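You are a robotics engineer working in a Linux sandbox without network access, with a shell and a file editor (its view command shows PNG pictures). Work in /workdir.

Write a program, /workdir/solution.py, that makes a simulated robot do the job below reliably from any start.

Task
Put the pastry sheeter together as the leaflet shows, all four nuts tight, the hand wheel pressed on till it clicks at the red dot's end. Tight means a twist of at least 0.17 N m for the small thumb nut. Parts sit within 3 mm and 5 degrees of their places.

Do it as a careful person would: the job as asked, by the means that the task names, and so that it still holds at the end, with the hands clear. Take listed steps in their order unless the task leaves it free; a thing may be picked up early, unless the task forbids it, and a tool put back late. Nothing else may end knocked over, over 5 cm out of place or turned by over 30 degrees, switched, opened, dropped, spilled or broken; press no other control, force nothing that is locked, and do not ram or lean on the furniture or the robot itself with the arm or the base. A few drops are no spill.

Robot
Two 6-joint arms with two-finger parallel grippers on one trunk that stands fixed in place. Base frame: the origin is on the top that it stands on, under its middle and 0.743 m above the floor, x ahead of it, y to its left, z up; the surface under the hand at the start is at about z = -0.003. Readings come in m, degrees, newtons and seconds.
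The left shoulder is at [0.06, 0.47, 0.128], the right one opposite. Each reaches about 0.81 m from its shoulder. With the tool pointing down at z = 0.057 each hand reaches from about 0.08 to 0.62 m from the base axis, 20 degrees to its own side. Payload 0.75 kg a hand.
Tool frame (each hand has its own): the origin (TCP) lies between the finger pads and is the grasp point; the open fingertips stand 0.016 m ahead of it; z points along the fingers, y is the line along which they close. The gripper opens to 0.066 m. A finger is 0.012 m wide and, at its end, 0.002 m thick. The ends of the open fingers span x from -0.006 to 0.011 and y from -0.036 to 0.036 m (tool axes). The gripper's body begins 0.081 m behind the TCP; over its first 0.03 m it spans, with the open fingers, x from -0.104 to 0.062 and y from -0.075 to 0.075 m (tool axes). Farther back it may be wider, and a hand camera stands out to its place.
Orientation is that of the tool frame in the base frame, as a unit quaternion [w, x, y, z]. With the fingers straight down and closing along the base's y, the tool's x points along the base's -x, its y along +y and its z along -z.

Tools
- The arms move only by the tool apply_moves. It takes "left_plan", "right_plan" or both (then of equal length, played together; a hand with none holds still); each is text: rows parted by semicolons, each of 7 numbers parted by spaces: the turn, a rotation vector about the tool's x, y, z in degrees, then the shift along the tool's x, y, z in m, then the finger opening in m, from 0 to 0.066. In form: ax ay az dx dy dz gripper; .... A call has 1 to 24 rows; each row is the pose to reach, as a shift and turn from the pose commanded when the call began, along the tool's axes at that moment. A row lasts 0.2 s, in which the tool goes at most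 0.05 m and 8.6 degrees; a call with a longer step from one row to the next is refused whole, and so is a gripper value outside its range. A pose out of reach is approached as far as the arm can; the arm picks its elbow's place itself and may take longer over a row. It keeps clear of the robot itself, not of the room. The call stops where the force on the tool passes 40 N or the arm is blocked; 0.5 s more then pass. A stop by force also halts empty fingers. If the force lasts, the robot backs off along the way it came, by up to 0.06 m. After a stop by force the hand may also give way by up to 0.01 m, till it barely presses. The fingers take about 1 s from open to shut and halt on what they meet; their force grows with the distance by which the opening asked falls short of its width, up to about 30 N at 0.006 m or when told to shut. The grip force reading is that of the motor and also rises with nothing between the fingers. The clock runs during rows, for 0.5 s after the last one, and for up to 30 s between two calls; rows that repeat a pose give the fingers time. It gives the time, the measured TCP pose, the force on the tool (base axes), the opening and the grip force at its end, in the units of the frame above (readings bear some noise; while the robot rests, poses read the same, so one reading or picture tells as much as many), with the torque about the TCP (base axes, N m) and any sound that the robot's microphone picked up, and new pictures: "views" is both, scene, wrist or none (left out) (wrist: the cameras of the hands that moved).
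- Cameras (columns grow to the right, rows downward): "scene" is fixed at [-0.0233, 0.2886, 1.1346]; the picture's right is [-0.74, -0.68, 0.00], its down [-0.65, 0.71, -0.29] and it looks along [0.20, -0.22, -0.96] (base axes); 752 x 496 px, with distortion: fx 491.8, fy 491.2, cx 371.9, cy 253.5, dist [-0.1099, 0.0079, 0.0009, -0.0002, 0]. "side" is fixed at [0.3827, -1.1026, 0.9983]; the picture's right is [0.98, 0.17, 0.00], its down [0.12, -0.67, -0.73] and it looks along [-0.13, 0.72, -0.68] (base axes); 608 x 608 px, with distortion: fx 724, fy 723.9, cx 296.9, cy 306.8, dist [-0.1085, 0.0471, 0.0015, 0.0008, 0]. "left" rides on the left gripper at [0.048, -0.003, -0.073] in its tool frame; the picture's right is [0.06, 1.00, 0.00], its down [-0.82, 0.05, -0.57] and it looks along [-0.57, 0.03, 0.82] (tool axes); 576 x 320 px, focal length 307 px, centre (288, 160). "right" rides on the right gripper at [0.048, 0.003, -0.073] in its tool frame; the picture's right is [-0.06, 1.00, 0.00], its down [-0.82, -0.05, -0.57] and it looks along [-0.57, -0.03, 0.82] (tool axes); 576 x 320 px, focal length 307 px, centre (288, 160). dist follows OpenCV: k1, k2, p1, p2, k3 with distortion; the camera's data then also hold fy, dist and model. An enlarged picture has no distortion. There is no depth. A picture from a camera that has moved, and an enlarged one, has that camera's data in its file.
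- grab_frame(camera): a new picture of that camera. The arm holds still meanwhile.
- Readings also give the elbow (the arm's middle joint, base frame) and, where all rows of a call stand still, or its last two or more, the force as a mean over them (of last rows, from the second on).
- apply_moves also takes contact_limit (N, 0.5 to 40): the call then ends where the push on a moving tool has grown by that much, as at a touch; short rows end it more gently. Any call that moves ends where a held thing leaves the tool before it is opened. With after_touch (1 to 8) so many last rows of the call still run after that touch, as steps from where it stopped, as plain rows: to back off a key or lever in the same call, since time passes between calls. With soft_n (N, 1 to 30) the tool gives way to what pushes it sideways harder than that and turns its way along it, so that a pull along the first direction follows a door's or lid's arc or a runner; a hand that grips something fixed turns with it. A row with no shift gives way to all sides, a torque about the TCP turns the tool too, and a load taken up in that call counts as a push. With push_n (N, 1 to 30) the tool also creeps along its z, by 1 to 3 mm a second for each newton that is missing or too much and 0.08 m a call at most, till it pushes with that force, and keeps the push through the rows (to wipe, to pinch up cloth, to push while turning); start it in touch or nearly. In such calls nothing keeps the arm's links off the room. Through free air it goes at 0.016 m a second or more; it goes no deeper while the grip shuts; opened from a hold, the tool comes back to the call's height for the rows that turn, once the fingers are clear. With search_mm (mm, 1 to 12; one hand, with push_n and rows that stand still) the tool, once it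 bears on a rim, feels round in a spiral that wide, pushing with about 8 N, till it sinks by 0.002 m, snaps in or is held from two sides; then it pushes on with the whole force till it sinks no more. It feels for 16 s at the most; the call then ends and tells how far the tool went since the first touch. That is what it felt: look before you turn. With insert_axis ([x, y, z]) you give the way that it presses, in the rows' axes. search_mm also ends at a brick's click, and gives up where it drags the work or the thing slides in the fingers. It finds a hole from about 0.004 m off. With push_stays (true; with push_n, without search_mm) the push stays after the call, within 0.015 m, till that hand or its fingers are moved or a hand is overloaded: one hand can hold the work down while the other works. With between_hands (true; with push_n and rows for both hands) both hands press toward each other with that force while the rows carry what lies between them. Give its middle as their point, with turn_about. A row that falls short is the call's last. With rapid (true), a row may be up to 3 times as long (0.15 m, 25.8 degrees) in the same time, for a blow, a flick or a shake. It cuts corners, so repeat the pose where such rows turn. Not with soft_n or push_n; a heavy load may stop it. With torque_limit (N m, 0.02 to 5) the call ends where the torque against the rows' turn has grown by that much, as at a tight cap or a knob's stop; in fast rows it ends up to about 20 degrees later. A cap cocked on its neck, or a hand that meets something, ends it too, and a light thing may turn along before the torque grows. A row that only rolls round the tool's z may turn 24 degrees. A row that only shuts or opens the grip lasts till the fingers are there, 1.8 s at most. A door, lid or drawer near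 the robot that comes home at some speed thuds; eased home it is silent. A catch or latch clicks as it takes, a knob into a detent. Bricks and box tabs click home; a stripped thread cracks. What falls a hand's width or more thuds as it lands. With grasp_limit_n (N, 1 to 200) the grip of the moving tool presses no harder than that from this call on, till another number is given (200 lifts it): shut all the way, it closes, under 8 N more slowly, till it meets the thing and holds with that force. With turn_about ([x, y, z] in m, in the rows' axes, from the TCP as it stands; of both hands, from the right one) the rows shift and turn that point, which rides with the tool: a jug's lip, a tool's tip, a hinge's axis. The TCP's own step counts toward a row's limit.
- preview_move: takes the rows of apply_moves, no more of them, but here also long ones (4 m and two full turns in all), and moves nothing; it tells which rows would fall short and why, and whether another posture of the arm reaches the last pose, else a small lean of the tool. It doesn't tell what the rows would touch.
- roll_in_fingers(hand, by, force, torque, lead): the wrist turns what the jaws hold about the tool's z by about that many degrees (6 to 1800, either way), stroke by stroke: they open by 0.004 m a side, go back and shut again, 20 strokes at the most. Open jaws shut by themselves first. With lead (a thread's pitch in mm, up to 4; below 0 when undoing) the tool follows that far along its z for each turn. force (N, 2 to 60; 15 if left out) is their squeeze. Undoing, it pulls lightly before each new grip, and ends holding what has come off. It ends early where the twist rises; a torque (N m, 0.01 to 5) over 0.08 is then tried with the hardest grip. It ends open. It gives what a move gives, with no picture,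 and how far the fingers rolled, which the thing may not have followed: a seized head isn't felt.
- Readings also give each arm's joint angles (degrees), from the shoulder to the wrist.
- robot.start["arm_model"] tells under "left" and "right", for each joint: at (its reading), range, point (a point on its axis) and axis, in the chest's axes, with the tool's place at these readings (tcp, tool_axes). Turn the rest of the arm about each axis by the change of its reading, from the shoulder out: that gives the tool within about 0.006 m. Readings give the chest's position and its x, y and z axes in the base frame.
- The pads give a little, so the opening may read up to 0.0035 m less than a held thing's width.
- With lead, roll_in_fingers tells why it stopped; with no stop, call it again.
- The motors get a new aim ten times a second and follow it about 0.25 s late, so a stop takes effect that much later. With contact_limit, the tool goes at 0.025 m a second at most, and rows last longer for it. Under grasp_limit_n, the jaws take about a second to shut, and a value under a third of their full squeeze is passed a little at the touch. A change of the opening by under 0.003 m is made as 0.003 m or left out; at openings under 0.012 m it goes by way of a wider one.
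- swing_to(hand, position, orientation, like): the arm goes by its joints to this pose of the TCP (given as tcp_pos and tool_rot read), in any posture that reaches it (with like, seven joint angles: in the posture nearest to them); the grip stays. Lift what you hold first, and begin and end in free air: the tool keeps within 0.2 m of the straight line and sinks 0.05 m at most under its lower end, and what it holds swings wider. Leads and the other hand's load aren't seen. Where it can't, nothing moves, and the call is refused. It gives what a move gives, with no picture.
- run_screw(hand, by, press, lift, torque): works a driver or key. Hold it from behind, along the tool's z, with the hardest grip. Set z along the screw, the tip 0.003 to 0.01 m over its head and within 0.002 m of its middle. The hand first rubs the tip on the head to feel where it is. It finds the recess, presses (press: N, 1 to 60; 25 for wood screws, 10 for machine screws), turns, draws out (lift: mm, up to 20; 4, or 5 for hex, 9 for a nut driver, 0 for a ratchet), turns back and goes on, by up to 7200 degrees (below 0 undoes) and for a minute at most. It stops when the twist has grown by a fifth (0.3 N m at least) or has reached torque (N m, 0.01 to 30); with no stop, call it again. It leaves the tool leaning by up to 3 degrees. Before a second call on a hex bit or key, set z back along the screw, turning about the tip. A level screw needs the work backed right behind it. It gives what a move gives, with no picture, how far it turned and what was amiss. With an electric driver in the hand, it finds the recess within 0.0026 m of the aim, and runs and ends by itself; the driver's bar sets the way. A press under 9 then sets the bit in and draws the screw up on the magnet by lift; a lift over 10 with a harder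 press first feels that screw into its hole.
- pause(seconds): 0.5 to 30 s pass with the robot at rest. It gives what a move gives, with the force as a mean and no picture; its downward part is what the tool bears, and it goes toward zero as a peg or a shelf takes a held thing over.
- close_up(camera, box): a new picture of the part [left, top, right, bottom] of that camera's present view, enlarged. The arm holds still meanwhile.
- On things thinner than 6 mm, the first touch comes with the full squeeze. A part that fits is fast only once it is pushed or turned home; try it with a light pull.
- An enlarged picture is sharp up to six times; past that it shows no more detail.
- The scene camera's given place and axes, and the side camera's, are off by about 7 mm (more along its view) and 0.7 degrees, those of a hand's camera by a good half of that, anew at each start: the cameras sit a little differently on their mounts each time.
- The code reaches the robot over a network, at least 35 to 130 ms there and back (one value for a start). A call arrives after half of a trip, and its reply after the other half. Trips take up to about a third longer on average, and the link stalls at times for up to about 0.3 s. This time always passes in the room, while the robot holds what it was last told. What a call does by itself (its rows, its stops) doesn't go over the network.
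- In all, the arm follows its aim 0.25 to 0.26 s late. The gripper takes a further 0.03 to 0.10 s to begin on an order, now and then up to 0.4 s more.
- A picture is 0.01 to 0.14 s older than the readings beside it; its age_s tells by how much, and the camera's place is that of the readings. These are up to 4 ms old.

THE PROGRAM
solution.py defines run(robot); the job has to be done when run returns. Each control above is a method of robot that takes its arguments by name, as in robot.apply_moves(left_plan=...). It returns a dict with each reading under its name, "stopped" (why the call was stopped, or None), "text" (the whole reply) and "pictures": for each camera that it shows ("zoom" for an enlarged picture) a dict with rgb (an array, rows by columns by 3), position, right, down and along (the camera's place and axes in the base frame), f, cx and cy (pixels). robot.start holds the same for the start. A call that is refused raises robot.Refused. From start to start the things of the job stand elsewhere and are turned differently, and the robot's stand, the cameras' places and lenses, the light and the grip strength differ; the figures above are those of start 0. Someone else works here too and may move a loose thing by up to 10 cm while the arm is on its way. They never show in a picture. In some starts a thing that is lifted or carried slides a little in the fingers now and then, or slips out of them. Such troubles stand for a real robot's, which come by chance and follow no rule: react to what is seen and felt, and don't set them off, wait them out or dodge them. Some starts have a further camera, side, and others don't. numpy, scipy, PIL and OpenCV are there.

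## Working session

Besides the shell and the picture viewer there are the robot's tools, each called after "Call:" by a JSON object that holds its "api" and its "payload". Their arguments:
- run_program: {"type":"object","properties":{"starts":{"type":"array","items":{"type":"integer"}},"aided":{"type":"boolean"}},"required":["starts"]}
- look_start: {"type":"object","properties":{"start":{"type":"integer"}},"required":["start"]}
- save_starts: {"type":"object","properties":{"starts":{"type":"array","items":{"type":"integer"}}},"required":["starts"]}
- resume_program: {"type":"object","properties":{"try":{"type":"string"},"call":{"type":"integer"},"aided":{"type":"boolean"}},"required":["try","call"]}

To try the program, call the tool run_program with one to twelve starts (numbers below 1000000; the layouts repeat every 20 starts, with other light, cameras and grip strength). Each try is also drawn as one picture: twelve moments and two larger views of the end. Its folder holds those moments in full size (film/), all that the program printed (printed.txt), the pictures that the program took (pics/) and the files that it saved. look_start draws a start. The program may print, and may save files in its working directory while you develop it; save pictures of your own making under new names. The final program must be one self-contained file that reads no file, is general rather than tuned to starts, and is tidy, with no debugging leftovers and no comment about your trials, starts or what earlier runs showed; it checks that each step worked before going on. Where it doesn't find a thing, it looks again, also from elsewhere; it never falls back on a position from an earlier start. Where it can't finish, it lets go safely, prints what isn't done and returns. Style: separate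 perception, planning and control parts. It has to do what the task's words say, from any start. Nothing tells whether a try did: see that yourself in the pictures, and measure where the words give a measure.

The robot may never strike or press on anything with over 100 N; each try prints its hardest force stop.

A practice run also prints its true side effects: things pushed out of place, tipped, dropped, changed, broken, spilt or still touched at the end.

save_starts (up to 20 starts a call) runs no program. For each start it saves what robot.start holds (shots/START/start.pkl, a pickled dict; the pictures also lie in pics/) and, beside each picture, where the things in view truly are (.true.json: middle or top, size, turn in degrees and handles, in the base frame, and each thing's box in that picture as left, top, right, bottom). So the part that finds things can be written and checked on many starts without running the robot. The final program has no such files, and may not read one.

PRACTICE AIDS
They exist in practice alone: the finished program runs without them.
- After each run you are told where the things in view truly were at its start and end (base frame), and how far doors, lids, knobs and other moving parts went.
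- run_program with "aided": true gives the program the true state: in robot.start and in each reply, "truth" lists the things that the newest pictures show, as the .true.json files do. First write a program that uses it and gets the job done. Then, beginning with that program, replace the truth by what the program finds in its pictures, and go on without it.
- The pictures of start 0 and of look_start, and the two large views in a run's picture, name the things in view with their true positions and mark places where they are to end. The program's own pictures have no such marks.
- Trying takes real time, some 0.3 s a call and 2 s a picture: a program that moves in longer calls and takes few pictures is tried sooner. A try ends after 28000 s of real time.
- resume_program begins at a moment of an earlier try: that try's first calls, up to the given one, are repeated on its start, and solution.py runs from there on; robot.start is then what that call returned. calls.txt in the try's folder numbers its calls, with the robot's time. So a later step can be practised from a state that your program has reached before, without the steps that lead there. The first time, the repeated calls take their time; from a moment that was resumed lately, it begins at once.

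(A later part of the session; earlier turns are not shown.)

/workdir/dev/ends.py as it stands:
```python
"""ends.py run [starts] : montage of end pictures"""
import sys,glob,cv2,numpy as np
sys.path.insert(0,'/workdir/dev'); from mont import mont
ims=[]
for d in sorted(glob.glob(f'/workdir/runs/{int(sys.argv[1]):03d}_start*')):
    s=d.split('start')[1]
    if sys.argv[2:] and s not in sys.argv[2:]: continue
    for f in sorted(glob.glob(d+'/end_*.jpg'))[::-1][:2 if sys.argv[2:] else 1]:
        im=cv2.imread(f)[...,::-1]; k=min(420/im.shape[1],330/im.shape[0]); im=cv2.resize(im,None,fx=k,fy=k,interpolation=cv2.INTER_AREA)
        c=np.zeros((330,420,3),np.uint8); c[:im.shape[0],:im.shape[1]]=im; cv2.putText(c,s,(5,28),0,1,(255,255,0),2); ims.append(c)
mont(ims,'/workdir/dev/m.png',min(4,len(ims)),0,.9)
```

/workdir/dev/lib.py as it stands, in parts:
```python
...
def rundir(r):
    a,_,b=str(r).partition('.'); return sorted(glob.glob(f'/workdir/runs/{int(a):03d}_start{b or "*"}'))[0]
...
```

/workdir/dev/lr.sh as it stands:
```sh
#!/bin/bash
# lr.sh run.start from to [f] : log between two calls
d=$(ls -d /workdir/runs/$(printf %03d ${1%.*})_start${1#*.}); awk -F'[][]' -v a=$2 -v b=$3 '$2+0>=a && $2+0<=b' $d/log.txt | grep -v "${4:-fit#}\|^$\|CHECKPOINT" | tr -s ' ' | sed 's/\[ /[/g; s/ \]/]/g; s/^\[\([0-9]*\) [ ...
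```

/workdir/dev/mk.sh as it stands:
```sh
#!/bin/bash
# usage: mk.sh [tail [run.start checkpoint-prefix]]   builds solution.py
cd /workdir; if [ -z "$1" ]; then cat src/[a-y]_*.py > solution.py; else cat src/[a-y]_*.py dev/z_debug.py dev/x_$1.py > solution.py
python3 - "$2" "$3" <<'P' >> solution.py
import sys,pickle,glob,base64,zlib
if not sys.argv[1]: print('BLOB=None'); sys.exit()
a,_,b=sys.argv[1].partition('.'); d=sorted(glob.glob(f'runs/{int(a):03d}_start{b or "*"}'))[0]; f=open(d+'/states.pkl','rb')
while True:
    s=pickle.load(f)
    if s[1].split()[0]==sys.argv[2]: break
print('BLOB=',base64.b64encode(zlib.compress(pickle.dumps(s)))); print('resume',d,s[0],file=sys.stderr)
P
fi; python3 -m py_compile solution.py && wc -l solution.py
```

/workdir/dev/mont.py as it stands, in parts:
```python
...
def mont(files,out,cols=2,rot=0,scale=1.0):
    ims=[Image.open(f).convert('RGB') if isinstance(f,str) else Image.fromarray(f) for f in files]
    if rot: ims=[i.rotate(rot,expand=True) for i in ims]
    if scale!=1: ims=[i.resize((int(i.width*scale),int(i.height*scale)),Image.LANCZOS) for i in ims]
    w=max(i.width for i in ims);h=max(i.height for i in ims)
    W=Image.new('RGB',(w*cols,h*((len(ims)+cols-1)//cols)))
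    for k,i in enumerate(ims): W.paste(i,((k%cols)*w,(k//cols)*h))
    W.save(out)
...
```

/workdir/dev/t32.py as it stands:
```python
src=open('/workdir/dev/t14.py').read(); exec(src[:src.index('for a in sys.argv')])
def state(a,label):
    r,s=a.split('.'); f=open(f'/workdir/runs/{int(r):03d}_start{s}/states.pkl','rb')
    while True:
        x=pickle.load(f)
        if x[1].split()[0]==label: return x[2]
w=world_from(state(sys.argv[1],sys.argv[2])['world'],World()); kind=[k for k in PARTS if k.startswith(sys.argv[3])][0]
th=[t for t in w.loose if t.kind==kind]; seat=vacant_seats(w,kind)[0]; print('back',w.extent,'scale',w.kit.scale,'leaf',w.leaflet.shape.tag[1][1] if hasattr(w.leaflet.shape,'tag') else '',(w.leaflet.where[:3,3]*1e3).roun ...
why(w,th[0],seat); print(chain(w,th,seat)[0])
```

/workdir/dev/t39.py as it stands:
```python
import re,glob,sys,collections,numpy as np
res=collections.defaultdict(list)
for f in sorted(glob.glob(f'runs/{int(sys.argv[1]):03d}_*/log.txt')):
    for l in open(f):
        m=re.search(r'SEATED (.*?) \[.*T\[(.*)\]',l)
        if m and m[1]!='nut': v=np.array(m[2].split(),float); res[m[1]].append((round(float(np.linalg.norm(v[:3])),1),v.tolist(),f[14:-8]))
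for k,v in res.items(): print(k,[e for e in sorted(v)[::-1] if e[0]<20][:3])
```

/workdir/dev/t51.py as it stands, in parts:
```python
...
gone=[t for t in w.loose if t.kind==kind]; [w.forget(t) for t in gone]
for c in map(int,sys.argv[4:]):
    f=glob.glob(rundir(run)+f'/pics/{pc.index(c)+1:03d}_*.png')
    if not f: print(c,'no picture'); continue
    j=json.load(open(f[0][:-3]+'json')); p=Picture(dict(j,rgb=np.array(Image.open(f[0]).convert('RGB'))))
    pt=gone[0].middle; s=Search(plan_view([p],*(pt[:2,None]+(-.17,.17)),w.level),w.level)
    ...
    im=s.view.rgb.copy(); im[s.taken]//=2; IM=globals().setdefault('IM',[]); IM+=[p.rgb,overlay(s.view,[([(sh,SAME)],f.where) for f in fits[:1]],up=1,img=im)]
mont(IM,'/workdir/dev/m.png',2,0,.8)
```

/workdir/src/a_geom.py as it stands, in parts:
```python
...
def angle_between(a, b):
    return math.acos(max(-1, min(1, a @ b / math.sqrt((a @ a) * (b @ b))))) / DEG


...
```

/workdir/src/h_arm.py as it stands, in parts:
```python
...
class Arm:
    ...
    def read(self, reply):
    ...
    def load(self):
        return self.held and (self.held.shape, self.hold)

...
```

View /workdir/dev/m.png

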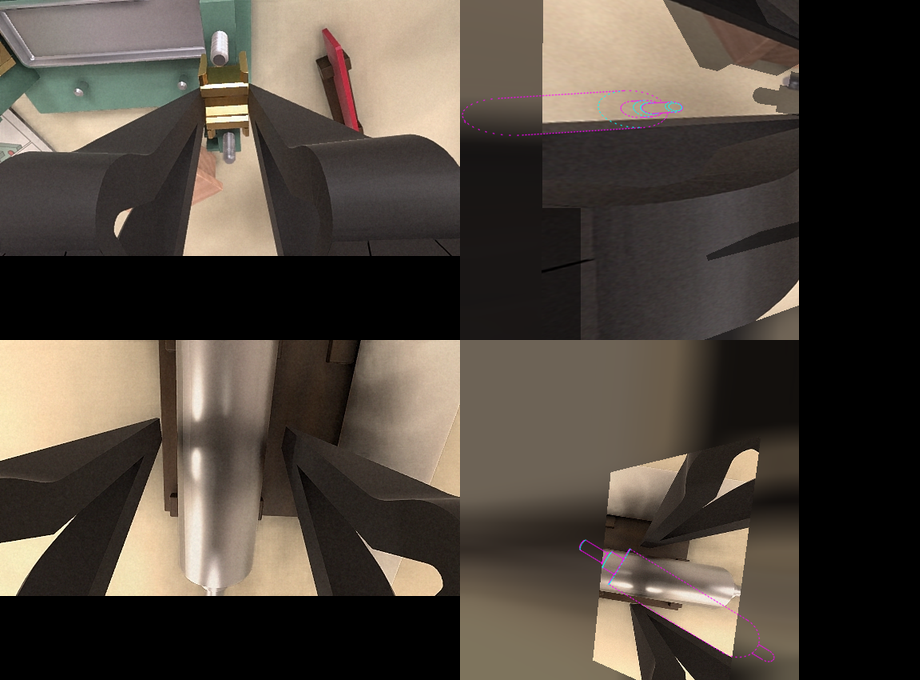

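```bash
cd /workdir && python3 - <<'E'
s=open('dev/t51.py').read()
a=s.index("for c in map(int"); b=s.index("    j=json.load")
s=s[:a]+'''def looks(f):
    j=json.load(open(f)); d=gone[0].middle-j['position']; return .23<np.linalg.norm(d)<.37 and angle_between(d,np.array(j['along']))<25
N=lambda f:int(os.path.basename(f).split('_')[0])
fs=[f for f in sorted(glob.glob(rundir(run)+'/pics/*t.json'),key=N) if N(f)>int(sys.argv[4]) and looks(f)]; print(list(map(N,fs)))
for f in fs[:int(sys.argv[5])]:
    c=N(f); f=[f[:-4]+'png']
'''+s[b:]
s=s.replace("mont(IM,'/workdir/dev/m.png',2,0,.8)","mont(IM[1::2],'/workdir/dev/m.png',4,0,.7)")
open('dev/t51.py','w').write(s)
E
python3 dev/t51.py 57.91 6 whi 520 4 | cut -c1-220
```

```text
[538, 570, 573, 611, 653, 655, 659, 675, 708, 710, 715, 718, 721, 744, 801, 803, 808, 811, 838, 840, 859, 919, 921, 925, 928, 955, 957, 979, 982]
538 s/538_left.png [209.06 292.65  14.35] [array([223., 292.,   9.])]
    [(np.float64(0.62), [223.0, 290.0, 14.0], np.float64(-6.9)), (np.float64(0.12), [222.0, 350.0, 8.0], np.float64(-6.9)), (np.float64(0.11), [210.0, 240.0, 13.0], np.float64(-6.7))]
570 s/570_left.png [209.06 292.65  14.35] [array([203., 304.,   9.])]
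    [(np.float64(0.6), [202.0, 303.0, 7.0], np.float64(-6.9)), (np.float64(0.13), [202.0, 377.0, 6.0], np.float64(-0.4)), (np.float64(0.11), [239.0, 250.0, 6.0], np.float64(-0.7))]
573 s/573_left.png [209.06 292.65  14.35] [array([211., 298.,   9.])]
    [(np.float64(0.55), [212.0, 298.0, 11.0], np.float64(-2.9)), (np.float64(0.16), [186.0, 345.0, 15.0], np.float64(-6.8)), (np.float64(0.06), [230.0, 366.0, 7.0], np.float64(-6.2))]
611 s/611_left.png [209.06 292.65  14.35] []
    [(np.float64(0.18), [199.0, 359.0, 10.0], np.float64(-6.7)), (np.float64(0.15), [234.0, 316.0, 4.0], np.float64(0.5)), (np.float64(0.14), [282.0, 315.0, 11.0], np.float64(3.5))]
```

View /workdir/dev/m.png

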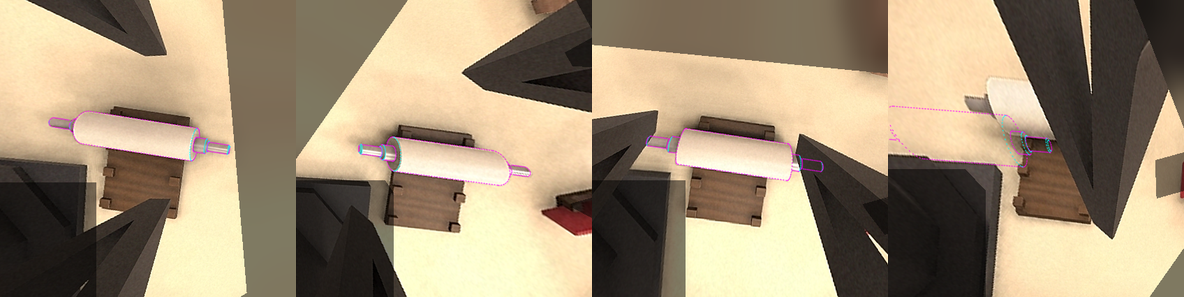

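```bash
cd /workdir && python3 dev/t39.py 57 | cut -c1-90; for d in runs/0{48,49,5}*_start*; do n=$(grep -c "SETBACK.*slipped" $d/log.txt 2>/dev/null); [ "$n" -gt 1 ] 2>/dev/null && echo -n "${d#runs/}:$n "; done; python3 dev/ends.py 57; dev/mk.sh go
```

```text
pan [(1.5, [-0.8, -1.1, 0.6, 0.0], '91'), (1.4, [-1.0, 1.0, -0.0, 0.0], '72'), (1.2, [1.0,
brass bearing [(1.6, [1.6, -0.2, 0.1, 0.0], '91'), (1.4, [1.3, 0.5, -0.4, 0.0], '76'), (1.
steel roller [(2.1, [1.9, 0.5, -0.6, 0.0], '80'), (1.8, [1.7, -0.3, -0.4, 0.0], '91'), (1.
blue block [(1.6, [1.6, -0.2, 0.1, 0.0], '91'), (1.4, [0.1, -1.3, 0.5, 0.0], '88'), (1.4, 
white roller [(1.4, [-1.2, -0.8, -0.1, 0.0], '77'), (1.2, [-1.0, -0.0, -0.7, 0.0], '76'), 
black bearing [(1.6, [1.1, -1.1, -0.1, 0.0], '88'), (1.4, [-1.0, 1.0, -0.2, 0.0], '72'), (
board [(1.8, [1.6, 0.7, 0.6, 0.0], '89'), (1.6, [0.9, -1.0, 0.8, 0.0], '88'), (1.5, [1.4, 
guard [(1.5, [1.4, -0.4, -0.0, 0.0], '80'), (1.5, [1.0, -0.4, 1.1, 0.0], '78'), (1.4, [0.5
bar [(1.9, [1.6, -0.9, -0.4, 0.0], '89'), (1.6, [0.3, 1.5, -0.4, 0.0], '76'), (1.4, [-0.5,
051_start37:3 051_start41:2 051_start44:3 054_start49:4 054_start50:4 055_start68:2 056_start70:4 056_start75:2 057_start76:4 057_start91:2 057_start92:3 3357 solution.py
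```

View /workdir/dev/m.png

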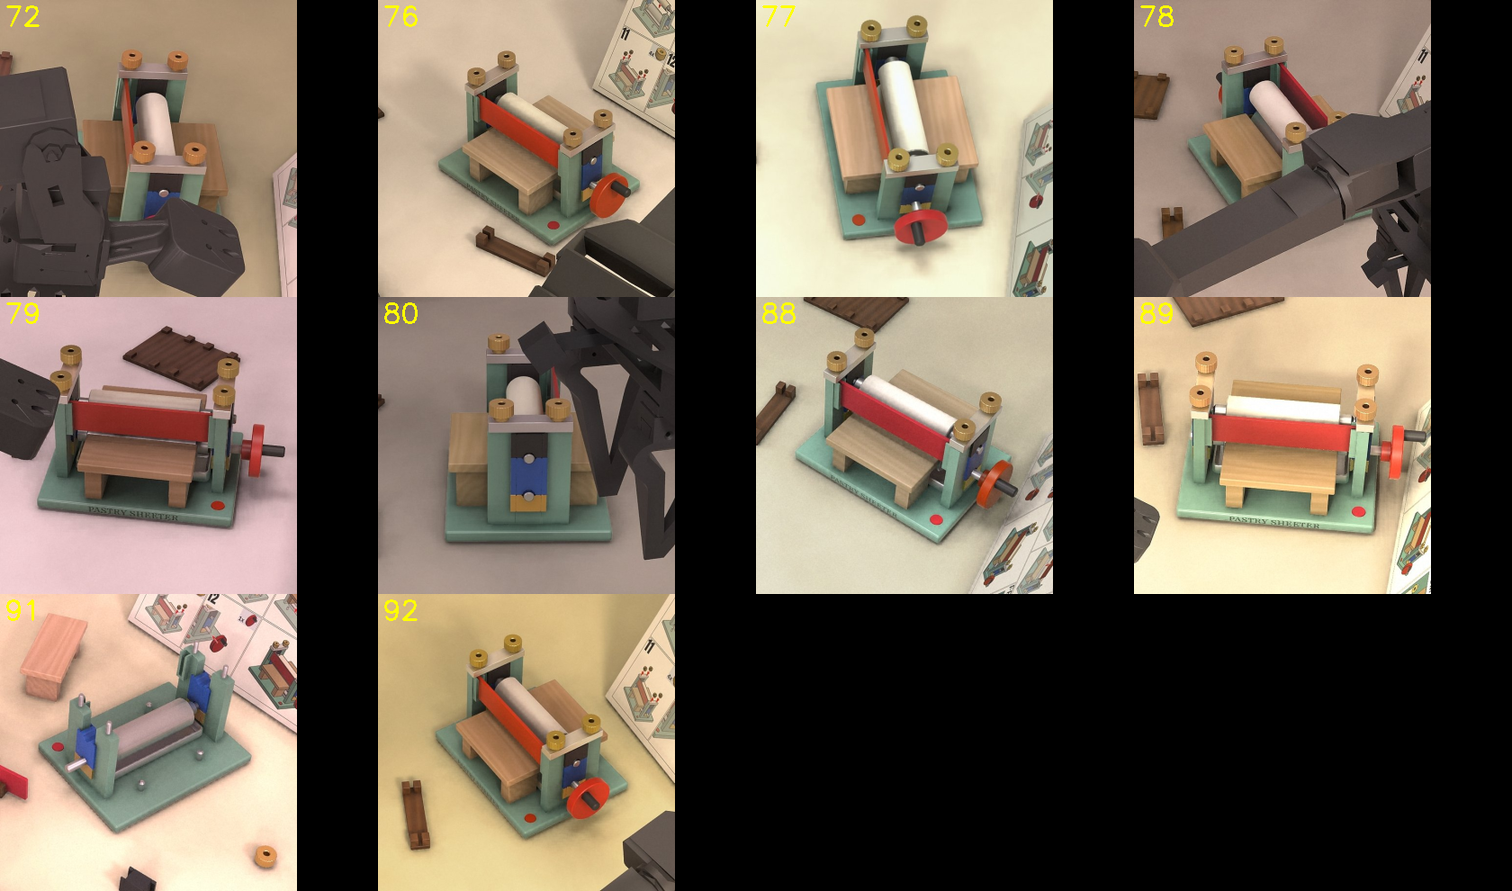

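Call:
{"api": "run_program", "payload": {"starts": [37,41,44,49,50,68,69,91,45,83], "aided": true}}

```text
start 37: the program ran to its end; ended at 2565 s after 1614 calls; force stops 0; side effects: none; picture: runs/058_start37/film.png
truly, at the start (base frame, m): sheeter frame middle [0.391, 0.054, 0.059], turned -78.0 degrees; flour pan middle [0.43, 0.345, 0.002], turned -129.0 degrees; brass bearing middle [0.474, -0.163, 0.004], turned 149.0 degrees; brass bearing middle [0.575, -0.375, 0.004], turned -110.0 degrees; blue gap block middle [0.21, -0.294, 0.015], turned -11.0 degrees; blue gap block middle [0.403, -0.127, 0.015], turned 18.0 degrees; black bearing middle [0.4, -0.2, 0.007], turned 30.0 degrees; black bearing middle [0.187, -0.035, 0.007], turned 90.0 degrees; steel drive roller middle [0.231, 0.359, 0.019], turned -12.0 degrees; white upper roller middle [0.301, 0.355, 0.019], turned 168.0 degrees; clamp bar middle [0.324, -0.158, 0.0], turned -165.0 degrees; feed board middle [0.641, 0.191, 0.02], turned -149.0 degrees; clamp bar middle [0.099, -0.056, 0.0], turned -171.0 degrees; feed board middle [0.569, 0.35, 0.02], turned 75.0 degrees; finger guard middle [0.199, 0.068, 0.019], turned -70.0 degrees; small thumb nut middle [0.235, -0.228, 0.003], turned -175.0 degrees
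truly, at the end (base frame, m): sheeter frame middle [0.391, 0.054, 0.059], turned -78.0 degrees; flour pan middle [0.39, 0.054, 0.016], turned 103.0 degrees; brass bearing middle [0.409, -0.028, 0.034], turned 102.0 degrees; brass bearing middle [0.373, 0.137, 0.034], turned 102.0 degrees; blue gap block middle [0.409, -0.028, 0.062], turned 102.0 degrees; blue gap block middle [0.373, 0.137, 0.062], turned -78.0 degrees; black bearing middle [0.409, -0.028, 0.094], turned -78.0 degrees; black bearing middle [0.373, 0.137, 0.094], turned 102.0 degrees; steel drive roller middle [0.393, 0.046, 0.043], turned 12.0 degrees; white upper roller middle [0.391, 0.054, 0.081], turned 12.0 degrees; clamp bar middle [0.408, -0.028, 0.112], turned 103.0 degrees; feed board middle [0.344, 0.044, 0.034], turned -78.0 degrees; clamp bar middle [0.372, 0.137, 0.112], turned -78.0 degrees; feed board middle [0.438, 0.064, 0.034], turned -78.0 degrees; finger guard middle [0.361, 0.047, 0.088], turned 102.0 degrees; small thumb nut middle [0.348, 0.131, 0.124], turned -37.0 degrees
The sheeter is put together.

start 41: the program ran to its end; ended at 2892 s after 1721 calls; force stops 9, the hardest at 47 N; side effects: none; picture: runs/058_start41/film.png
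truly, at the start (base frame, m): sheeter frame middle [0.367, 0.045, 0.055], turned -95.0 degrees; flour pan middle [0.399, 0.253, -0.003], turned -116.0 degrees; brass bearing middle [0.109, -0.15, -0.001], turned 117.0 degrees; brass bearing middle [0.311, -0.362, -0.001], turned 164.0 degrees; blue gap block middle [0.253, -0.225, 0.01], turned 7.0 degrees; blue gap block middle [0.356, -0.101, 0.01], turned -111.0 degrees; black bearing middle [0.447, -0.291, 0.002], turned -157.0 degrees; black bearing middle [0.456, -0.138, 0.002], turned -164.0 degrees; steel drive roller middle [0.178, 0.279, 0.014], turned 25.0 degrees; white upper roller middle [0.238, 0.318, 0.014], turned -155.0 degrees; clamp bar middle [0.387, -0.442, -0.005], turned 156.0 degrees; feed board middle [0.578, 0.25, 0.015], turned 103.0 degrees; clamp bar middle [0.485, -0.055, -0.005], turned 154.0 degrees; feed board middle [0.59, 0.414, 0.015], turned -18.0 degrees; finger guard middle [0.194, -0.032, 0.014], turned -103.0 degrees; small thumb nut middle [0.448, -0.208, -0.002], turned -105.0 degrees
truly, at the end (base frame, m): sheeter frame middle [0.367, 0.045, 0.055], turned -95.0 degrees; flour pan middle [0.368, 0.045, 0.011], turned 85.0 degrees; brass bearing middle [0.375, 0.131, 0.029], turned 85.0 degrees; brass bearing middle [0.361, -0.04, 0.029], turned 86.0 degrees; blue gap block middle [0.361, -0.039, 0.058], turned 85.0 degrees; blue gap block middle [0.375, 0.131, 0.058], turned -95.0 degrees; black bearing middle [0.361, -0.039, 0.089], turned 85.0 degrees; black bearing middle [0.375, 0.131, 0.089], turned 85.0 degrees; steel drive roller middle [0.367, 0.037, 0.038], turned -5.0 degrees; white upper roller middle [0.368, 0.046, 0.077], turned -5.0 degrees; clamp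 bar middle [0.361, -0.039, 0.107], turned -95.0 degrees; feed board middle [0.319, 0.05, 0.029], turned 86.0 degrees; clamp bar middle [0.374, 0.131, 0.107], turned 85.0 degrees; feed board middle [0.416, 0.041, 0.029], turned -95.0 degrees; finger guard middle [0.337, 0.048, 0.084], turned -95.0 degrees; small thumb nut middle [0.348, 0.132, 0.121], turned -68.0 degrees
The sheeter is put together.

start 44: the program ran to its end; ended at 2409 s after 1508 calls; force stops 0; side effects: none; picture: runs/058_start44/film.png
truly, at the start (base frame, m): sheeter frame middle [0.358, 0.022, 0.056], turned 84.0 degrees; flour pan middle [0.442, 0.231, -0.002], turned -87.0 degrees; brass bearing middle [0.308, -0.155, 0.001], turned -153.0 degrees; brass bearing middle [0.221, 0.013, 0.001], turned 23.0 degrees; blue gap block middle [0.234, -0.199, 0.011], turned 138.0 degrees; blue gap block middle [0.435, -0.263, 0.011], turned -95.0 degrees; black bearing middle [0.074, -0.221, 0.004], turned 0.0 degrees; black bearing middle [0.474, -0.155, 0.004], turned -161.0 degrees; steel drive roller middle [0.143, 0.293, 0.016], turned -18.0 degrees; white upper roller middle [0.21, 0.281, 0.016], turned -18.0 degrees; clamp bar middle [0.399, -0.202, -0.003], turned -95.0 degrees; feed board middle [0.354, 0.282, 0.017], turned -90.0 degrees; clamp bar middle [0.135, -0.213, -0.003], turned 39.0 degrees; feed board middle [0.527, 0.483, 0.017], turned -31.0 degrees; finger guard middle [0.134, 0.004, 0.015], turned -98.0 degrees; small thumb nut middle [0.413, -0.305, 0.0], turned -6.0 degrees
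truly, at the end (base frame, m): sheeter frame middle [0.358, 0.022, 0.056], turned 84.0 degrees; flour pan middle [0.359, 0.023, 0.012], turned 84.0 degrees; brass bearing middle [0.349, -0.062, 0.031], turned 84.0 degrees; brass bearing middle [0.368, 0.106, 0.031], turned -97.0 degrees; blue gap block middle [0.368, 0.106, 0.059], turned 83.0 degrees; blue gap block middle [0.349, -0.062, 0.059], turned 84.0 degrees; black bearing middle [0.349, -0.062, 0.09], turned -96.0 degrees; black bearing middle [0.368, 0.106, 0.09], turned 84.0 degrees; steel drive roller middle [0.359, 0.031, 0.039], turned 173.0 degrees; white upper roller middle [0.358, 0.023, 0.078], turned -7.0 degrees; clamp bar middle [0.349, -0.061, 0.108], turned -97.0 degrees; feed board middle [0.407, 0.017, 0.031], turned -96.0 degrees; clamp bar middle [0.368, 0.107, 0.108], turned 84.0 degrees; feed board middle [0.311, 0.028, 0.031], turned 84.0 degrees; finger guard middle [0.389, 0.019, 0.085], turned 84.0 degrees; small thumb nut middle [0.394, 0.104, 0.121], turned 122.0 degrees
The sheeter is put together.

start 49: the program ran to its end; ended at 2805 s after 1674 calls; force stops 0; side effects: none; picture: runs/058_start49/film.png
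truly, at the start (base frame, m): sheeter frame middle [0.359, -0.01, 0.061], turned 7.0 degrees; flour pan middle [0.389, 0.402, -0.002], turned -65.0 degrees; brass bearing middle [0.266, -0.273, 0.001], turned -178.0 degrees; brass bearing middle [0.066, -0.159, 0.001], turned -79.0 degrees; blue gap block middle [0.334, -0.477, 0.012], turned 175.0 degrees; blue gap block middle [0.279, -0.359, 0.012], turned -23.0 degrees; black bearing middle [0.143, -0.095, 0.005], turned 149.0 degrees; black bearing middle [0.268, -0.159, 0.005], turned 150.0 degrees; steel drive roller middle [0.196, 0.267, 0.017], turned -142.0 degrees; white upper roller middle [0.247, 0.321, 0.017], turned -142.0 degrees; clamp bar middle [0.155, -0.223, -0.003], turned 52.0 degrees; feed board middle [0.484, 0.229, 0.018], turned -169.0 degrees; clamp bar middle [0.358, -0.181, -0.003], turned -59.0 degrees; feed board middle [0.534, 0.421, 0.018], turned 171.0 degrees; finger guard middle [0.183, 0.05, 0.017], turned -71.0 degrees; small thumb nut middle [0.439, -0.237, 0.0], turned -60.0 degrees
truly, at the end (base frame, m): sheeter frame middle [0.359, -0.011, 0.061], turned 7.0 degrees; flour pan middle [0.36, -0.011, 0.014], turned -173.0 degrees; brass bearing middle [0.268, -0.023, 0.034], turned 7.0 degrees; brass bearing middle [0.451, 0.002, 0.034], turned 8.0 degrees; blue gap block middle [0.268, -0.023, 0.064], turned -173.0 degrees; blue gap block middle [0.45, 0.002, 0.064], turned -172.0 degrees; black bearing middle [0.45, 0.002, 0.099], turned -172.0 degrees; black bearing middle [0.268, -0.023, 0.099], turned 7.0 degrees; steel drive roller middle [0.368, -0.009, 0.043], turned 98.0 degrees; white upper roller middle [0.359, -0.011, 0.085], turned 98.0 degrees; clamp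 bar middle [0.45, 0.002, 0.118], turned 8.0 degrees; feed board middle [0.353, 0.041, 0.034], turned 7.0 degrees; clamp bar middle [0.267, -0.023, 0.118], turned 8.0 degrees; feed board middle [0.365, -0.062, 0.034], turned -173.0 degrees; finger guard middle [0.363, -0.043, 0.093], turned -173.0 degrees; small thumb nut middle [0.264, 0.006, 0.132], turned 93.0 degrees
The sheeter is put together.

start 50: the program ran to its end; ended at 3000 s after 1848 calls; force stops 0; side effects: none; picture: runs/058_start50/film.png
truly, at the start (base frame, m): sheeter frame middle [0.331, -0.027, 0.069], turned -93.0 degrees; flour pan middle [0.538, 0.158, 0.006], turned -155.0 degrees; brass bearing middle [0.358, -0.428, 0.009], turned 16.0 degrees; brass bearing middle [0.463, 0.06, 0.009], turned -108.0 degrees; blue gap block middle [0.265, -0.259, 0.02], turned 168.0 degrees; blue gap block middle [0.445, -0.318, 0.02], turned -76.0 degrees; black bearing middle [0.135, -0.167, 0.012], turned -60.0 degrees; black bearing middle [0.502, -0.43, 0.012], turned -74.0 degrees; steel drive roller middle [0.195, 0.235, 0.025], turned 3.0 degrees; white upper roller middle [0.271, 0.25, 0.025], turned -177.0 degrees; clamp bar middle [-0.007, -0.238, 0.005], turned -82.0 degrees; feed board middle [0.641, 0.327, 0.026], turned 79.0 degrees; clamp bar middle [0.085, -0.287, 0.005], turned -159.0 degrees; feed board middle [0.516, 0.393, 0.026], turned 115.0 degrees; finger guard middle [0.148, -0.011, 0.025], turned -74.0 degrees; small thumb nut middle [0.171, -0.35, 0.008], turned 163.0 degrees
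truly, at the end (base frame, m): sheeter frame middle [0.331, -0.027, 0.069], turned -93.0 degrees; flour pan middle [0.332, -0.027, 0.022], turned 87.0 degrees; brass bearing middle [0.327, -0.119, 0.042], turned -92.0 degrees; blue gap block middle [0.327, -0.119, 0.072], turned -92.0 degrees; blue gap block middle [0.336, 0.065, 0.072], turned -93.0 degrees; black bearing middle [0.335, 0.065, 0.106], turned 87.0 degrees; black bearing middle [0.327, -0.119, 0.106], turned 87.0 degrees; steel drive roller middle [0.331, -0.037, 0.051], turned 178.0 degrees; white upper roller middle [0.331, -0.027, 0.093], turned -3.0 degrees; clamp bar middle [0.335, 0.065, 0.126], turned -92.0 degrees; feed board middle [0.279, -0.024, 0.042], turned 87.0 degrees; clamp bar middle [0.327, -0.119, 0.126], turned 87.0 degrees; feed board middle [0.383, -0.031, 0.042], turned -93.0 degrees; finger guard middle [0.298, -0.025, 0.101], turned -93.0 degrees; small thumb nut middle [0.299, -0.118, 0.14], turned -89.0 degrees; small thumb nut middle [0.363, 0.063, 0.14], turned -151.0 degrees
The sheeter is put together.

start 68: the program ran to its end; ended at 2564 s after 1511 calls; force stops 0; side effects: none; picture: runs/058_start68/film.png
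truly, at the start (base frame, m): sheeter frame middle [0.371, -0.029, 0.063], turned -13.0 degrees; flour pan middle [0.373, 0.245, 0.003], turned -62.0 degrees; brass bearing middle [0.19, -0.52, 0.006], turned -58.0 degrees; brass bearing middle [0.394, -0.279, 0.006], turned -30.0 degrees; blue gap block middle [0.139, -0.157, 0.016], turned 169.0 degrees; blue gap block middle [0.024, -0.086, 0.016], turned 11.0 degrees; black bearing middle [0.249, -0.163, 0.009], turned -142.0 degrees; black bearing middle [0.426, -0.21, 0.009], turned -9.0 degrees; steel drive roller middle [0.155, 0.233, 0.021], turned 169.0 degrees; white upper roller middle [0.226, 0.23, 0.021], turned 169.0 degrees; clamp bar middle [0.287, -0.315, 0.001], turned -72.0 degrees; feed board middle [0.563, 0.269, 0.022], turned 36.0 degrees; clamp bar middle [0.484, -0.467, 0.001], turned 116.0 degrees; feed board middle [0.402, 0.427, 0.022], turned -56.0 degrees; finger guard middle [0.185, -0.035, 0.021], turned -93.0 degrees; small thumb nut middle [0.378, -0.212, 0.005], turned -100.0 degrees
truly, at the end (base frame, m): sheeter frame middle [0.371, -0.03, 0.063], turned -13.0 degrees; flour pan middle [0.372, -0.029, 0.017], turned -13.0 degrees; brass bearing middle [0.285, -0.01, 0.036], turned -13.0 degrees; brass bearing middle [0.456, -0.05, 0.036], turned -13.0 degrees; blue gap block middle [0.456, -0.05, 0.066], turned 167.0 degrees; blue gap block middle [0.285, -0.01, 0.066], turned -13.0 degrees; black bearing middle [0.456, -0.05, 0.098], turned 167.0 degrees; black bearing middle [0.285, -0.01, 0.098], turned 167.0 degrees; steel drive roller middle [0.379, -0.032, 0.045], turned 77.0 degrees; white upper roller middle [0.37, -0.029, 0.085], turned -103.0 degrees; clamp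 bar middle [0.456, -0.049, 0.117], turned 167.0 degrees; feed board middle [0.359, -0.078, 0.037], turned 167.0 degrees; clamp bar middle [0.284, -0.01, 0.117], turned 167.0 degrees; feed board middle [0.381, 0.019, 0.037], turned 167.0 degrees; finger guard middle [0.364, -0.061, 0.093], turned -13.0 degrees; small thumb nut middle [0.291, 0.016, 0.13], turned 5.0 degrees
The sheeter is put together.

start 69: the program ran to its end; ended at 2352 s after 1703 calls; force stops 0; side effects: none; picture: runs/058_start69/film.png
truly, at the start (base frame, m): sheeter frame middle [0.359, -0.01, 0.061], turned 7.0 degrees; flour pan middle [0.389, 0.402, -0.002], turned -65.0 degrees; brass bearing middle [0.266, -0.273, 0.001], turned -178.0 degrees; brass bearing middle [0.066, -0.159, 0.001], turned -79.0 degrees; blue gap block middle [0.334, -0.477, 0.012], turned 175.0 degrees; blue gap block middle [0.279, -0.359, 0.012], turned -23.0 degrees; black bearing middle [0.143, -0.095, 0.005], turned 149.0 degrees; black bearing middle [0.268, -0.159, 0.005], turned 150.0 degrees; steel drive roller middle [0.196, 0.267, 0.017], turned -142.0 degrees; white upper roller middle [0.247, 0.321, 0.017], turned -142.0 degrees; clamp bar middle [0.155, -0.223, -0.003], turned 52.0 degrees; feed board middle [0.484, 0.229, 0.018], turned -169.0 degrees; clamp bar middle [0.358, -0.181, -0.003], turned -59.0 degrees; feed board middle [0.534, 0.421, 0.018], turned 171.0 degrees; finger guard middle [0.183, 0.05, 0.017], turned -71.0 degrees; small thumb nut middle [0.439, -0.237, 0.0], turned -60.0 degrees
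truly, at the end (base frame, m): sheeter frame middle [0.346, -0.168, 0.061], turned -66.0 degrees; flour pan middle [0.346, -0.167, 0.014], turned -66.0 degrees; brass bearing middle [0.308, -0.084, 0.034], turned -66.0 degrees; brass bearing middle [0.384, -0.252, 0.034], turned -66.0 degrees; blue gap block middle [0.309, -0.084, 0.064], turned 114.0 degrees; blue gap block middle [0.383, -0.251, 0.064], turned 114.0 degrees; black bearing middle [0.384, -0.251, 0.099], turned 114.0 degrees; black bearing middle [0.309, -0.084, 0.099], turned -66.0 degrees; steel drive roller middle [0.35, -0.178, 0.043], turned 24.0 degrees; white upper roller middle [0.347, -0.168, 0.085], turned -156.0 degrees; clamp bar middle [0.383, -0.252, 0.118], turned -68.0 degrees; feed board middle [0.298, -0.189, 0.034], turned 114.0 degrees; clamp bar middle [0.31, -0.084, 0.118], turned 114.0 degrees; feed board middle [0.394, -0.146, 0.034], turned -66.0 degrees; finger guard middle [0.316, -0.182, 0.093], turned 114.0 degrees; small thumb nut middle [0.499, -0.25, 0.004], turned -88.0 degrees

start 91: the program ran to its end; ended at 3758 s after 2077 calls; force stops 0; side effects: none; picture: runs/058_start91/film.png
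truly, at the start (base frame, m): sheeter frame middle [0.336, -0.028, 0.052], turned 171.0 degrees; flour pan middle [0.35, 0.391, -0.004], turned -19.0 degrees; brass bearing middle [0.235, -0.141, -0.001], turned 164.0 degrees; brass bearing middle [0.403, -0.179, -0.001], turned 147.0 degrees; blue gap block middle [0.12, -0.197, 0.009], turned 7.0 degrees; blue gap block middle [0.44, -0.341, 0.009], turned 55.0 degrees; black bearing middle [0.321, -0.33, 0.002], turned -158.0 degrees; black bearing middle [0.187, -0.154, 0.002], turned -170.0 degrees; steel drive roller middle [0.145, 0.286, 0.013], turned 177.0 degrees; white upper roller middle [0.21, 0.292, 0.013], turned 177.0 degrees; clamp bar middle [0.065, -0.083, -0.005], turned 25.0 degrees; feed board middle [0.359, 0.149, 0.014], turned -151.0 degrees; clamp bar middle [0.071, -0.256, -0.005], turned 104.0 degrees; feed board middle [0.482, 0.355, 0.014], turned 74.0 degrees; finger guard middle [0.166, 0.084, 0.013], turned -76.0 degrees; small thumb nut middle [0.318, -0.218, -0.002], turned 21.0 degrees
truly, at the end (base frame, m): sheeter frame middle [0.336, -0.029, 0.052], turned 171.0 degrees; flour pan middle [0.336, -0.028, 0.01], turned 171.0 degrees; brass bearing middle [0.416, -0.041, 0.027], turned 171.0 degrees; brass bearing middle [0.256, -0.016, 0.027], turned 171.0 degrees; blue gap block middle [0.416, -0.041, 0.054], turned 171.0 degrees; blue gap block middle [0.256, -0.016, 0.054], turned 171.0 degrees; black bearing middle [0.256, -0.016, 0.084], turned -9.0 degrees; black bearing middle [0.416, -0.041, 0.084], turned 171.0 degrees; steel drive roller middle [0.328, -0.027, 0.035], turned 81.0 degrees; white upper roller middle [0.337, -0.029, 0.072], turned -99.0 degrees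; clamp bar middle [0.416, -0.042, 0.101], turned -9.0 degrees; feed board middle [0.329, -0.074, 0.027], turned -9.0 degrees; clamp bar middle [0.256, -0.016, 0.101], turned -9.0 degrees; feed board middle [0.343, 0.017, 0.027], turned 171.0 degrees; finger guard middle [0.341, 0.0, 0.079], turned 171.0 degrees; small thumb nut middle [0.26, 0.009, 0.114], turned 12.0 degrees
Stopped early: no wheel could be brought to its place.
Not done: 1 x wheel not fitted.

start 45: the program ran to its end; ended at 2563 s after 1537 calls; force stops 0; side effects: none; picture: runs/058_start45/film.png
truly, at the start (base frame, m): sheeter frame middle [0.295, 0.031, 0.06], turned -101.0 degrees; flour pan middle [0.532, 0.327, 0.006], turned 178.0 degrees; brass bearing middle [0.041, -0.212, 0.008], turned 164.0 degrees; brass bearing middle [0.466, 0.042, 0.008], turned -6.0 degrees; blue gap block middle [0.041, -0.092, 0.018], turned -87.0 degrees; blue gap block middle [0.02, -0.322, 0.018], turned -177.0 degrees; black bearing middle [0.272, -0.178, 0.011], turned -19.0 degrees; black bearing middle [0.249, -0.405, 0.011], turned 9.0 degrees; steel drive roller middle [0.237, 0.309, 0.022], turned -21.0 degrees; white upper roller middle [0.302, 0.295, 0.022], turned 159.0 degrees; clamp bar middle [0.346, -0.155, 0.005], turned -104.0 degrees; feed board middle [0.562, 0.193, 0.023], turned 61.0 degrees; clamp bar middle [0.13, -0.197, 0.005], turned -115.0 degrees; feed board middle [0.529, 0.42, 0.023], turned -156.0 degrees; finger guard middle [0.153, 0.029, 0.022], turned -90.0 degrees; small thumb nut middle [0.272, -0.348, 0.007], turned 99.0 degrees
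truly, at the end (base frame, m): sheeter frame middle [0.295, 0.031, 0.06], turned -101.0 degrees; flour pan middle [0.296, 0.032, 0.019], turned -101.0 degrees; brass bearing middle [0.281, -0.046, 0.036], turned 79.0 degrees; blue gap block middle [0.28, -0.046, 0.063], turned -101.0 degrees; blue gap block middle [0.311, 0.11, 0.063], turned 79.0 degrees; black bearing middle [0.28, -0.046, 0.092], turned -101.0 degrees; black bearing middle [0.311, 0.109, 0.092], turned 79.0 degrees; steel drive roller middle [0.294, 0.023, 0.044], turned -11.0 degrees; white upper roller middle [0.296, 0.031, 0.081], turned 169.0 degrees; clamp bar middle [0.28, -0.046, 0.109], turned -101.0 degrees; feed board middle [0.251, 0.04, 0.036], turned 79.0 degrees; clamp bar middle [0.31, 0.109, 0.109], turned 79.0 degrees; feed board middle [0.34, 0.023, 0.036], turned 79.0 degrees; finger guard middle [0.267, 0.036, 0.087], turned 79.0 degrees; small thumb nut middle [0.304, -0.051, 0.121], turned 44.0 degrees; small thumb nut middle [0.256, -0.042, 0.121], turned 109.0 degrees
The sheeter is put together.

start 83: the program ran to its end; ended at 2670 s after 1648 calls; force stops 0; side effects: none; picture: runs/058_start83/film.png
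truly, at the start (base frame, m): sheeter frame middle [0.384, 0.044, 0.063], turned 167.0 degrees; flour pan middle [0.469, 0.452, 0.0], turned 83.0 degrees; brass bearing middle [0.32, -0.214, 0.003], turned 20.0 degrees; brass bearing middle [0.316, -0.275, 0.003], turned -168.0 degrees; blue gap block middle [0.501, -0.42, 0.014], turned -37.0 degrees; blue gap block middle [0.273, -0.465, 0.014], turned 132.0 degrees; black bearing middle [0.592, -0.341, 0.006], turned 112.0 degrees; black bearing middle [0.118, -0.096, 0.006], turned -169.0 degrees; steel drive roller middle [0.222, 0.355, 0.019], turned 160.0 degrees; white upper roller middle [0.295, 0.339, 0.019], turned 160.0 degrees; clamp bar middle [0.361, -0.144, -0.001], turned 104.0 degrees; feed board middle [0.472, 0.244, 0.02], turned -128.0 degrees; clamp bar middle [0.46, -0.22, -0.001], turned -49.0 degrees; feed board middle [0.6, 0.452, 0.02], turned -140.0 degrees; finger guard middle [0.198, 0.088, 0.019], turned -109.0 degrees; small thumb nut middle [0.37, -0.232, 0.002], turned 96.0 degrees
truly, at the end (base frame, m): sheeter frame middle [0.384, 0.044, 0.063], turned 167.0 degrees; flour pan middle [0.384, 0.044, 0.015], turned 167.0 degrees; brass bearing middle [0.474, 0.023, 0.035], turned 167.0 degrees; brass bearing middle [0.295, 0.063, 0.035], turned -13.0 degrees; blue gap block middle [0.295, 0.064, 0.066], turned 167.0 degrees; blue gap block middle [0.474, 0.024, 0.066], turned -13.0 degrees; black bearing middle [0.295, 0.064, 0.1], turned 167.0 degrees; black bearing middle [0.474, 0.023, 0.1], turned 167.0 degrees; steel drive roller middle [0.375, 0.046, 0.044], turned 78.0 degrees; white upper roller middle [0.384, 0.043, 0.086], turned 77.0 degrees; clamp bar middle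 [0.473, 0.024, 0.119], turned 168.0 degrees; feed board middle [0.372, -0.007, 0.035], turned 167.0 degrees; clamp bar middle [0.294, 0.064, 0.119], turned -12.0 degrees; feed board middle [0.395, 0.095, 0.035], turned 167.0 degrees; finger guard middle [0.393, 0.076, 0.094], turned 167.0 degrees; small thumb nut middle [0.48, 0.051, 0.134], turned 135.0 degrees
The sheeter is put together.
```

```bash
cd /workdir && python3 dev/sm.py 58 | cut -c1-420; grep -n "CHECKPOINT" runs/058_start69/log.txt | tail -2
```

```text
start37 braR:14 T braL:10 bluR:10 T T bluL:8 T T T wheR:9
start41 braR:10 T braL:9 bluR:8 T bluL:8 T <665 board has slipped out of fingers> <746 hand does not get to board> <771 hand does> H T nutR:9 <1178 hand does not get to nut> T T wheR:8
start44 T braR:10 braL:10 bluR:9 T bluL:8 T T T T H
start45 braR:9 braL:10 bluR:8 T bluL:8 T T <1014 nut is not where it was> T T nutL:9
start49 <200 brass bearing is not where it was> T braL30:11 braR:10 <355 steel roller has slipped out of fingers> T bluL30:8 bluR:9 T T H H H wheL30:13
start50 braL:11 <356 brass bearing has slipped out of fingers> braR:9 <481 blue block has slipped out of fingers> T bluL:9 bluR:9 T T <883 hand does not get to board> T <937 board has slipped out of fingers> <1067 bar has slipped out of fingers> T T T
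start68 panL22:8 T braR:11 bluR:8 T bluR:8 <498 white roller has slipped out of fingers> T
start69 T T braL23:10 braR:10 T bluL30:12 bluR:11 T guaR:8 <1055 nut is no longer on its stud> <1149 hand does not get to nut> <1340 nut does not go into its place> <1342 nut has slipped out of fingers> <1536 nut does> <1537 arm was stopped on its way> <1539 nut has > <1590 frame is nowhere to be seen> <1648 frame is> <1703 frame is> RuntimeError: too many setbacks
start83 braR38:11 braR:8 bluR38:9 bluR23:9 blaR38:7 T barR38:7 T T <1565 wheel does not go into its place> wheR:8
start91 T braR:9 braR:10 bluR:8 bluR:8 T <1407 wheel does not go into its place> <1493 wheel do> <1582 wheel do> <1667 wheel do> <2069 no wheel could be brought to its place>
1169:[895 1060s] CHECKPOINT 895 13 bar MB 408
1222:[932 1106s] CHECKPOINT 932 14 bar MB 408
```

```bash
cd /workdir && dev/lr.sh 58.69 932 1075 | grep -v "fit#" | cut -c1-170 | head -50; ls runs/058_start69/film
```

```text
932 PLAN pick up: nut right lean 22 drop 0 span 0 at [.45 -.41 -.01] 8.6s
949 PICKED nut w=23.5/24.5 off [.2 -.4 -.1 -.9 -.1 .5]
949 PLAN seat: nut right lean 22 drop 0 span 85 at [.09 -.03 .13] .1s
955 WATCH from [167 203 210]
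960 z=160 err [.1 .2 -.2 0 -1 .1] F [3 2 2] slip [.3 -.7 -.1] T[-4.5 -205.9 -161.5 28.2]
963 z=143 err [-.1 .2 .1 -1.6 .8 .3] F [5 6 0] slip [.2 -.7 -.3] T[-38.9 -207.7 -145.4 27.9]
966 z=143 err [-.1 .1 .3 .2 .4 -6.1] F [5 5 -1] slip [.1 -.6 -.4] T[-4.5 -206.3 -139 27.7]
969 z=143 err [.1 .2 -0 -.7 -.3 .1] F [1 -1 -2] slip [.1 -.6 -.4] T[-39.6 -205.6 -145.3 28]
973 z=136 err [12 -1.1 .2 .8 5.9 3.7] F [5 3 1] slip [-11.6 -2.2 .4] T[-42.6 -209.3 -14.9 -37.2]
976 z=144 err [.6 -.5 -.3 -2.7 -5.5 -.5] F [-5 -5 -2] slip [-12.9 -.1 -3.4] T[-37.5 -20.3 -145.3 28.3]
979 z=143 err [.3 .6 .1 -4.6 -1.6 -1.2] F [-3 -3 -2] slip [-12.9 -1.5 -.6] T[-35.8 -204.3 -143.9 27.9]
982 z=143 err [-.2 .4 -0 -3.1 -3.6 -3.8] F [-2 -3 -2] slip [-13 -1.4 -.6] T[-37.2 -202.3 -141.3 28]
985 z=143 err [-.1 .2 -.2 -3.7 -2.2 -5.2] F [6 5 0] slip [-13.2 -1.4 -.7] T[-36.6 -203.7 -139.9 28.2]
989 z=136 err [-0 .2 .1 -2.4 -.7 2.4] F [4 3 4] slip [-13.2 -1.3 -.8] T[-37.8 -206.3 -139.7 -37.1]
992 z=144 err [-.6 .7 .1 -5.6 -5.2 -5.8] F [-4 -3 -1] slip [-13.3 -1.3 -.9] T[-34.8 -20.8 -140 27.9]
994 twist 85 .14 False
995 nut at 6.6 F [-0 -0 1]
1006 > apply_moves stopped in row 3 (right hand): the torque grew by the amount asked; the commanded pose is now the measured one
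1007 twist 85 .14 True
1008 nut at 6.5 F [4 2 4]
1014 > apply_moves stopped in row 4 (right hand): the torque grew by the amount asked; the commanded pose is now the measured one
1015 twist 85 .14 True
1016 nut at 6.5 F [2 2 1]
1032 > apply_moves stopped in row 3 (right hand): the torque grew by the amount asked; the commanded pose is now the measured one
1033 twist 85 .14 True
1034 nut at 6.4 F [-2 -3 -0]
1055 SETBACK the nut is no longer on its stud
00_0s.png
01_63s.png
02_161s.png
03_256s.png
04_401s.png
05_772s.png
06_952s.png
07_1282s.png
08_1507s.png
09_1771s.png
10_2225s.png
11_2352s.png
```

```bash
cd /workdir && dev/lr.sh 58.69 1075 1545 | grep -v "fit#\|NO$" | sed 's/ T\[.*//' | cut -c1-130 | awk '{ if ($2 ~ /^z=/) {n++; if ($1>1440 || $1<1215) print} else print }' | head -100
```

```text
1125 PLAN pick up: nut right lean 22 drop 0 span 0 at [.43 -.24 -.01] 7.3s
1149 SETBACK the hand does not get to the nut
1223 PLAN pick up: nut right lean 22 drop 0 span 0 at [.43 -.24 -.01] 7.1s
1240 PICKED nut w=23.5/24.5 off [.3 -.6 -.1 -.3 -0 -1.2]
1240 PLAN seat: nut right lean 22 drop 0 span 75 at [.09 -.03 .13] .1s
1245 WATCH from [175 246 298]
1340 SETBACK the nut does not go into its place
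1342 > apply_moves stopped in row 4 (right hand): the held thing left the tool; the commanded pose is now the measured one
1342 SETBACK the nut has slipped out of the fingers
1422 PLAN pick up: nut right lean 22 drop 0 span 0 at [.34 -.27 -.01] 5.1s
1435 PICKED nut w=23.5/24.5 off [.1 -.2 -0 .4 -.1 -.1]
1435 PLAN seat: nut right lean 22 drop 0 span 95 at [.09 -.03 .13] .1s
1441 WATCH from [164 210 204]
1446 z=160 err [-.1 .3 .1 -.1 -1.4 -2.1] F [5 4 2] slip [.4 1 -1.4]
1449 z=143 err [.6 -.6 .2 -.4 -1 11] F [4 2 6] slip [.3 1 -1.5]
1452 z=143 err [.7 -.6 .1 -.5 -.6 1.9] F [-1 -2 11] slip [.5 1 -1.6]
1455 z=143 err [-.1 -.3 -.1 -.2 -.1 1.8] F [-8 -9 11] slip [1.5 .5 -1.3]
1459 z=136 err [1 -.7 0 -.2 1.4 18.6] F [1 0 10] slip [2.2 .5 -1.7]
1462 z=144 err [1.1 -.8 -.1 1.3 4.6 1.1] F [-5 -5 7] slip [2.4 .5 -1.7]
1465 z=143 err [1.3 -.8 -0 1.3 4.6 1.8] F [0 -1 12] slip [2.7 .4 -1.7]
1468 z=143 err [1.2 -.8 -.1 1.3 4.4 1.8] F [4 4 16] slip [2.8 .4 -1.8]
1471 z=143 err [1.2 -1 -.1 1.2 4.2 1.8] F [2 4 16] slip [2.9 .4 -1.8]
1475 z=136 err [.3 -1 .4 -1.5 1.4 18.7] F [4 3 13] slip [4.4 -1.4 -3.3]
1478 z=144 err [.7 -.4 .1 -1 4 1.1] F [-5 -4 13] slip [4.6 -1.4 -3.4]
1481 z=143 err [.9 -.5 .4 -1.1 4 1.8] F [0 2 18] slip [4.9 -1.5 -3.5]
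1484 z=143 err [-0 -.5 -.1 -1 4 1.8] F [-1 1 16] slip [6.1 -2.2 -3.4]
1487 z=143 err [.6 -.5 .1 -1.1 4.1 1.8] F [2 3 21] slip [6.4 -2.1 -3.6]
1491 z=136 err [1.3 -1.1 .6 -1.6 2 18.5] F [2 3 17] slip [6.9 -2.1 -3.9]
1494 z=144 err [.7 -.7 -.1 -.4 3.4 10] F [-4 -2 17] slip [7 -2.1 -4]
1497 z=143 err [.9 -.9 -.1 -.3 3.4 1.7] F [0 2 20] slip [7.2 -2.1 -4]
1500 z=143 err [1 -.8 -.2 -.4 3.3 1.7] F [2 3 22] slip [7.4 -2.2 -4]
1503 z=143 err [1 -.7 .1 -.4 3.3 1.7] F [1 5 23] slip [7.5 -2.3 -4.1]
1507 z=136 err [-.2 -.9 .6 -.8 3.5 18.5] F [11 15 15] slip [9.7 -4.8 -11]
1510 z=144 err [.6 -.5 .2 -.7 4 10] F [-4 -1 21] slip [9.9 -4.5 -11.6]
1513 z=143 err [-1.1 -1.8 .5 -.6 4 1.9] F [6 11 21] slip [11.9 -5.8 -18.3]
1516 z=143 err [-.6 -.9 .3 -.3 4.8 11] F [3 6 28] slip [13.5 -7.1 -19.6]
1519 z=143 err [-4.6 -.7 -.2 -.5 3.8 1.7] F [8 11 23] slip [18.9 -11.5 -26.5]
1523 z=136 err [6.3 -1.5 -.7 -1.5 2.8 18] F [5 8 23] slip [14.8 -12 -27.6]
1526 z=144 err [-.3 0 .1 1 3.7 10] F [-1 5 22] slip [16.9 -12.5 -27.6]
1529 z=143 err [.8 -.4 -.3 .7 3.7 1.6] F [13 17 17] slip [17.2 -12.9 -26.9]
1532 z=143 err [1.1 -.4 0 .7 4.5 1.4] F [7 10 32] slip [17.3 -13 -26.6]
1535 z=143 err [1.2 -.4 0 .7 4.5 1.5] F [6 9 34] slip [17.5 -13.1 -26.5]
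1536 SETBACK the nut does not go into its place
1537 > apply_moves stopped in row 12 (right hand): the arm was blocked; the commanded pose is now the measured one [23 26 0 74 49 
1537 SETBACK the arm was stopped on its way
1539 > apply_moves stopped in row 6 (right hand): the held thing left the tool; the commanded pose is now the measured one
1539 SETBACK the nut has slipped out of the fingers
```

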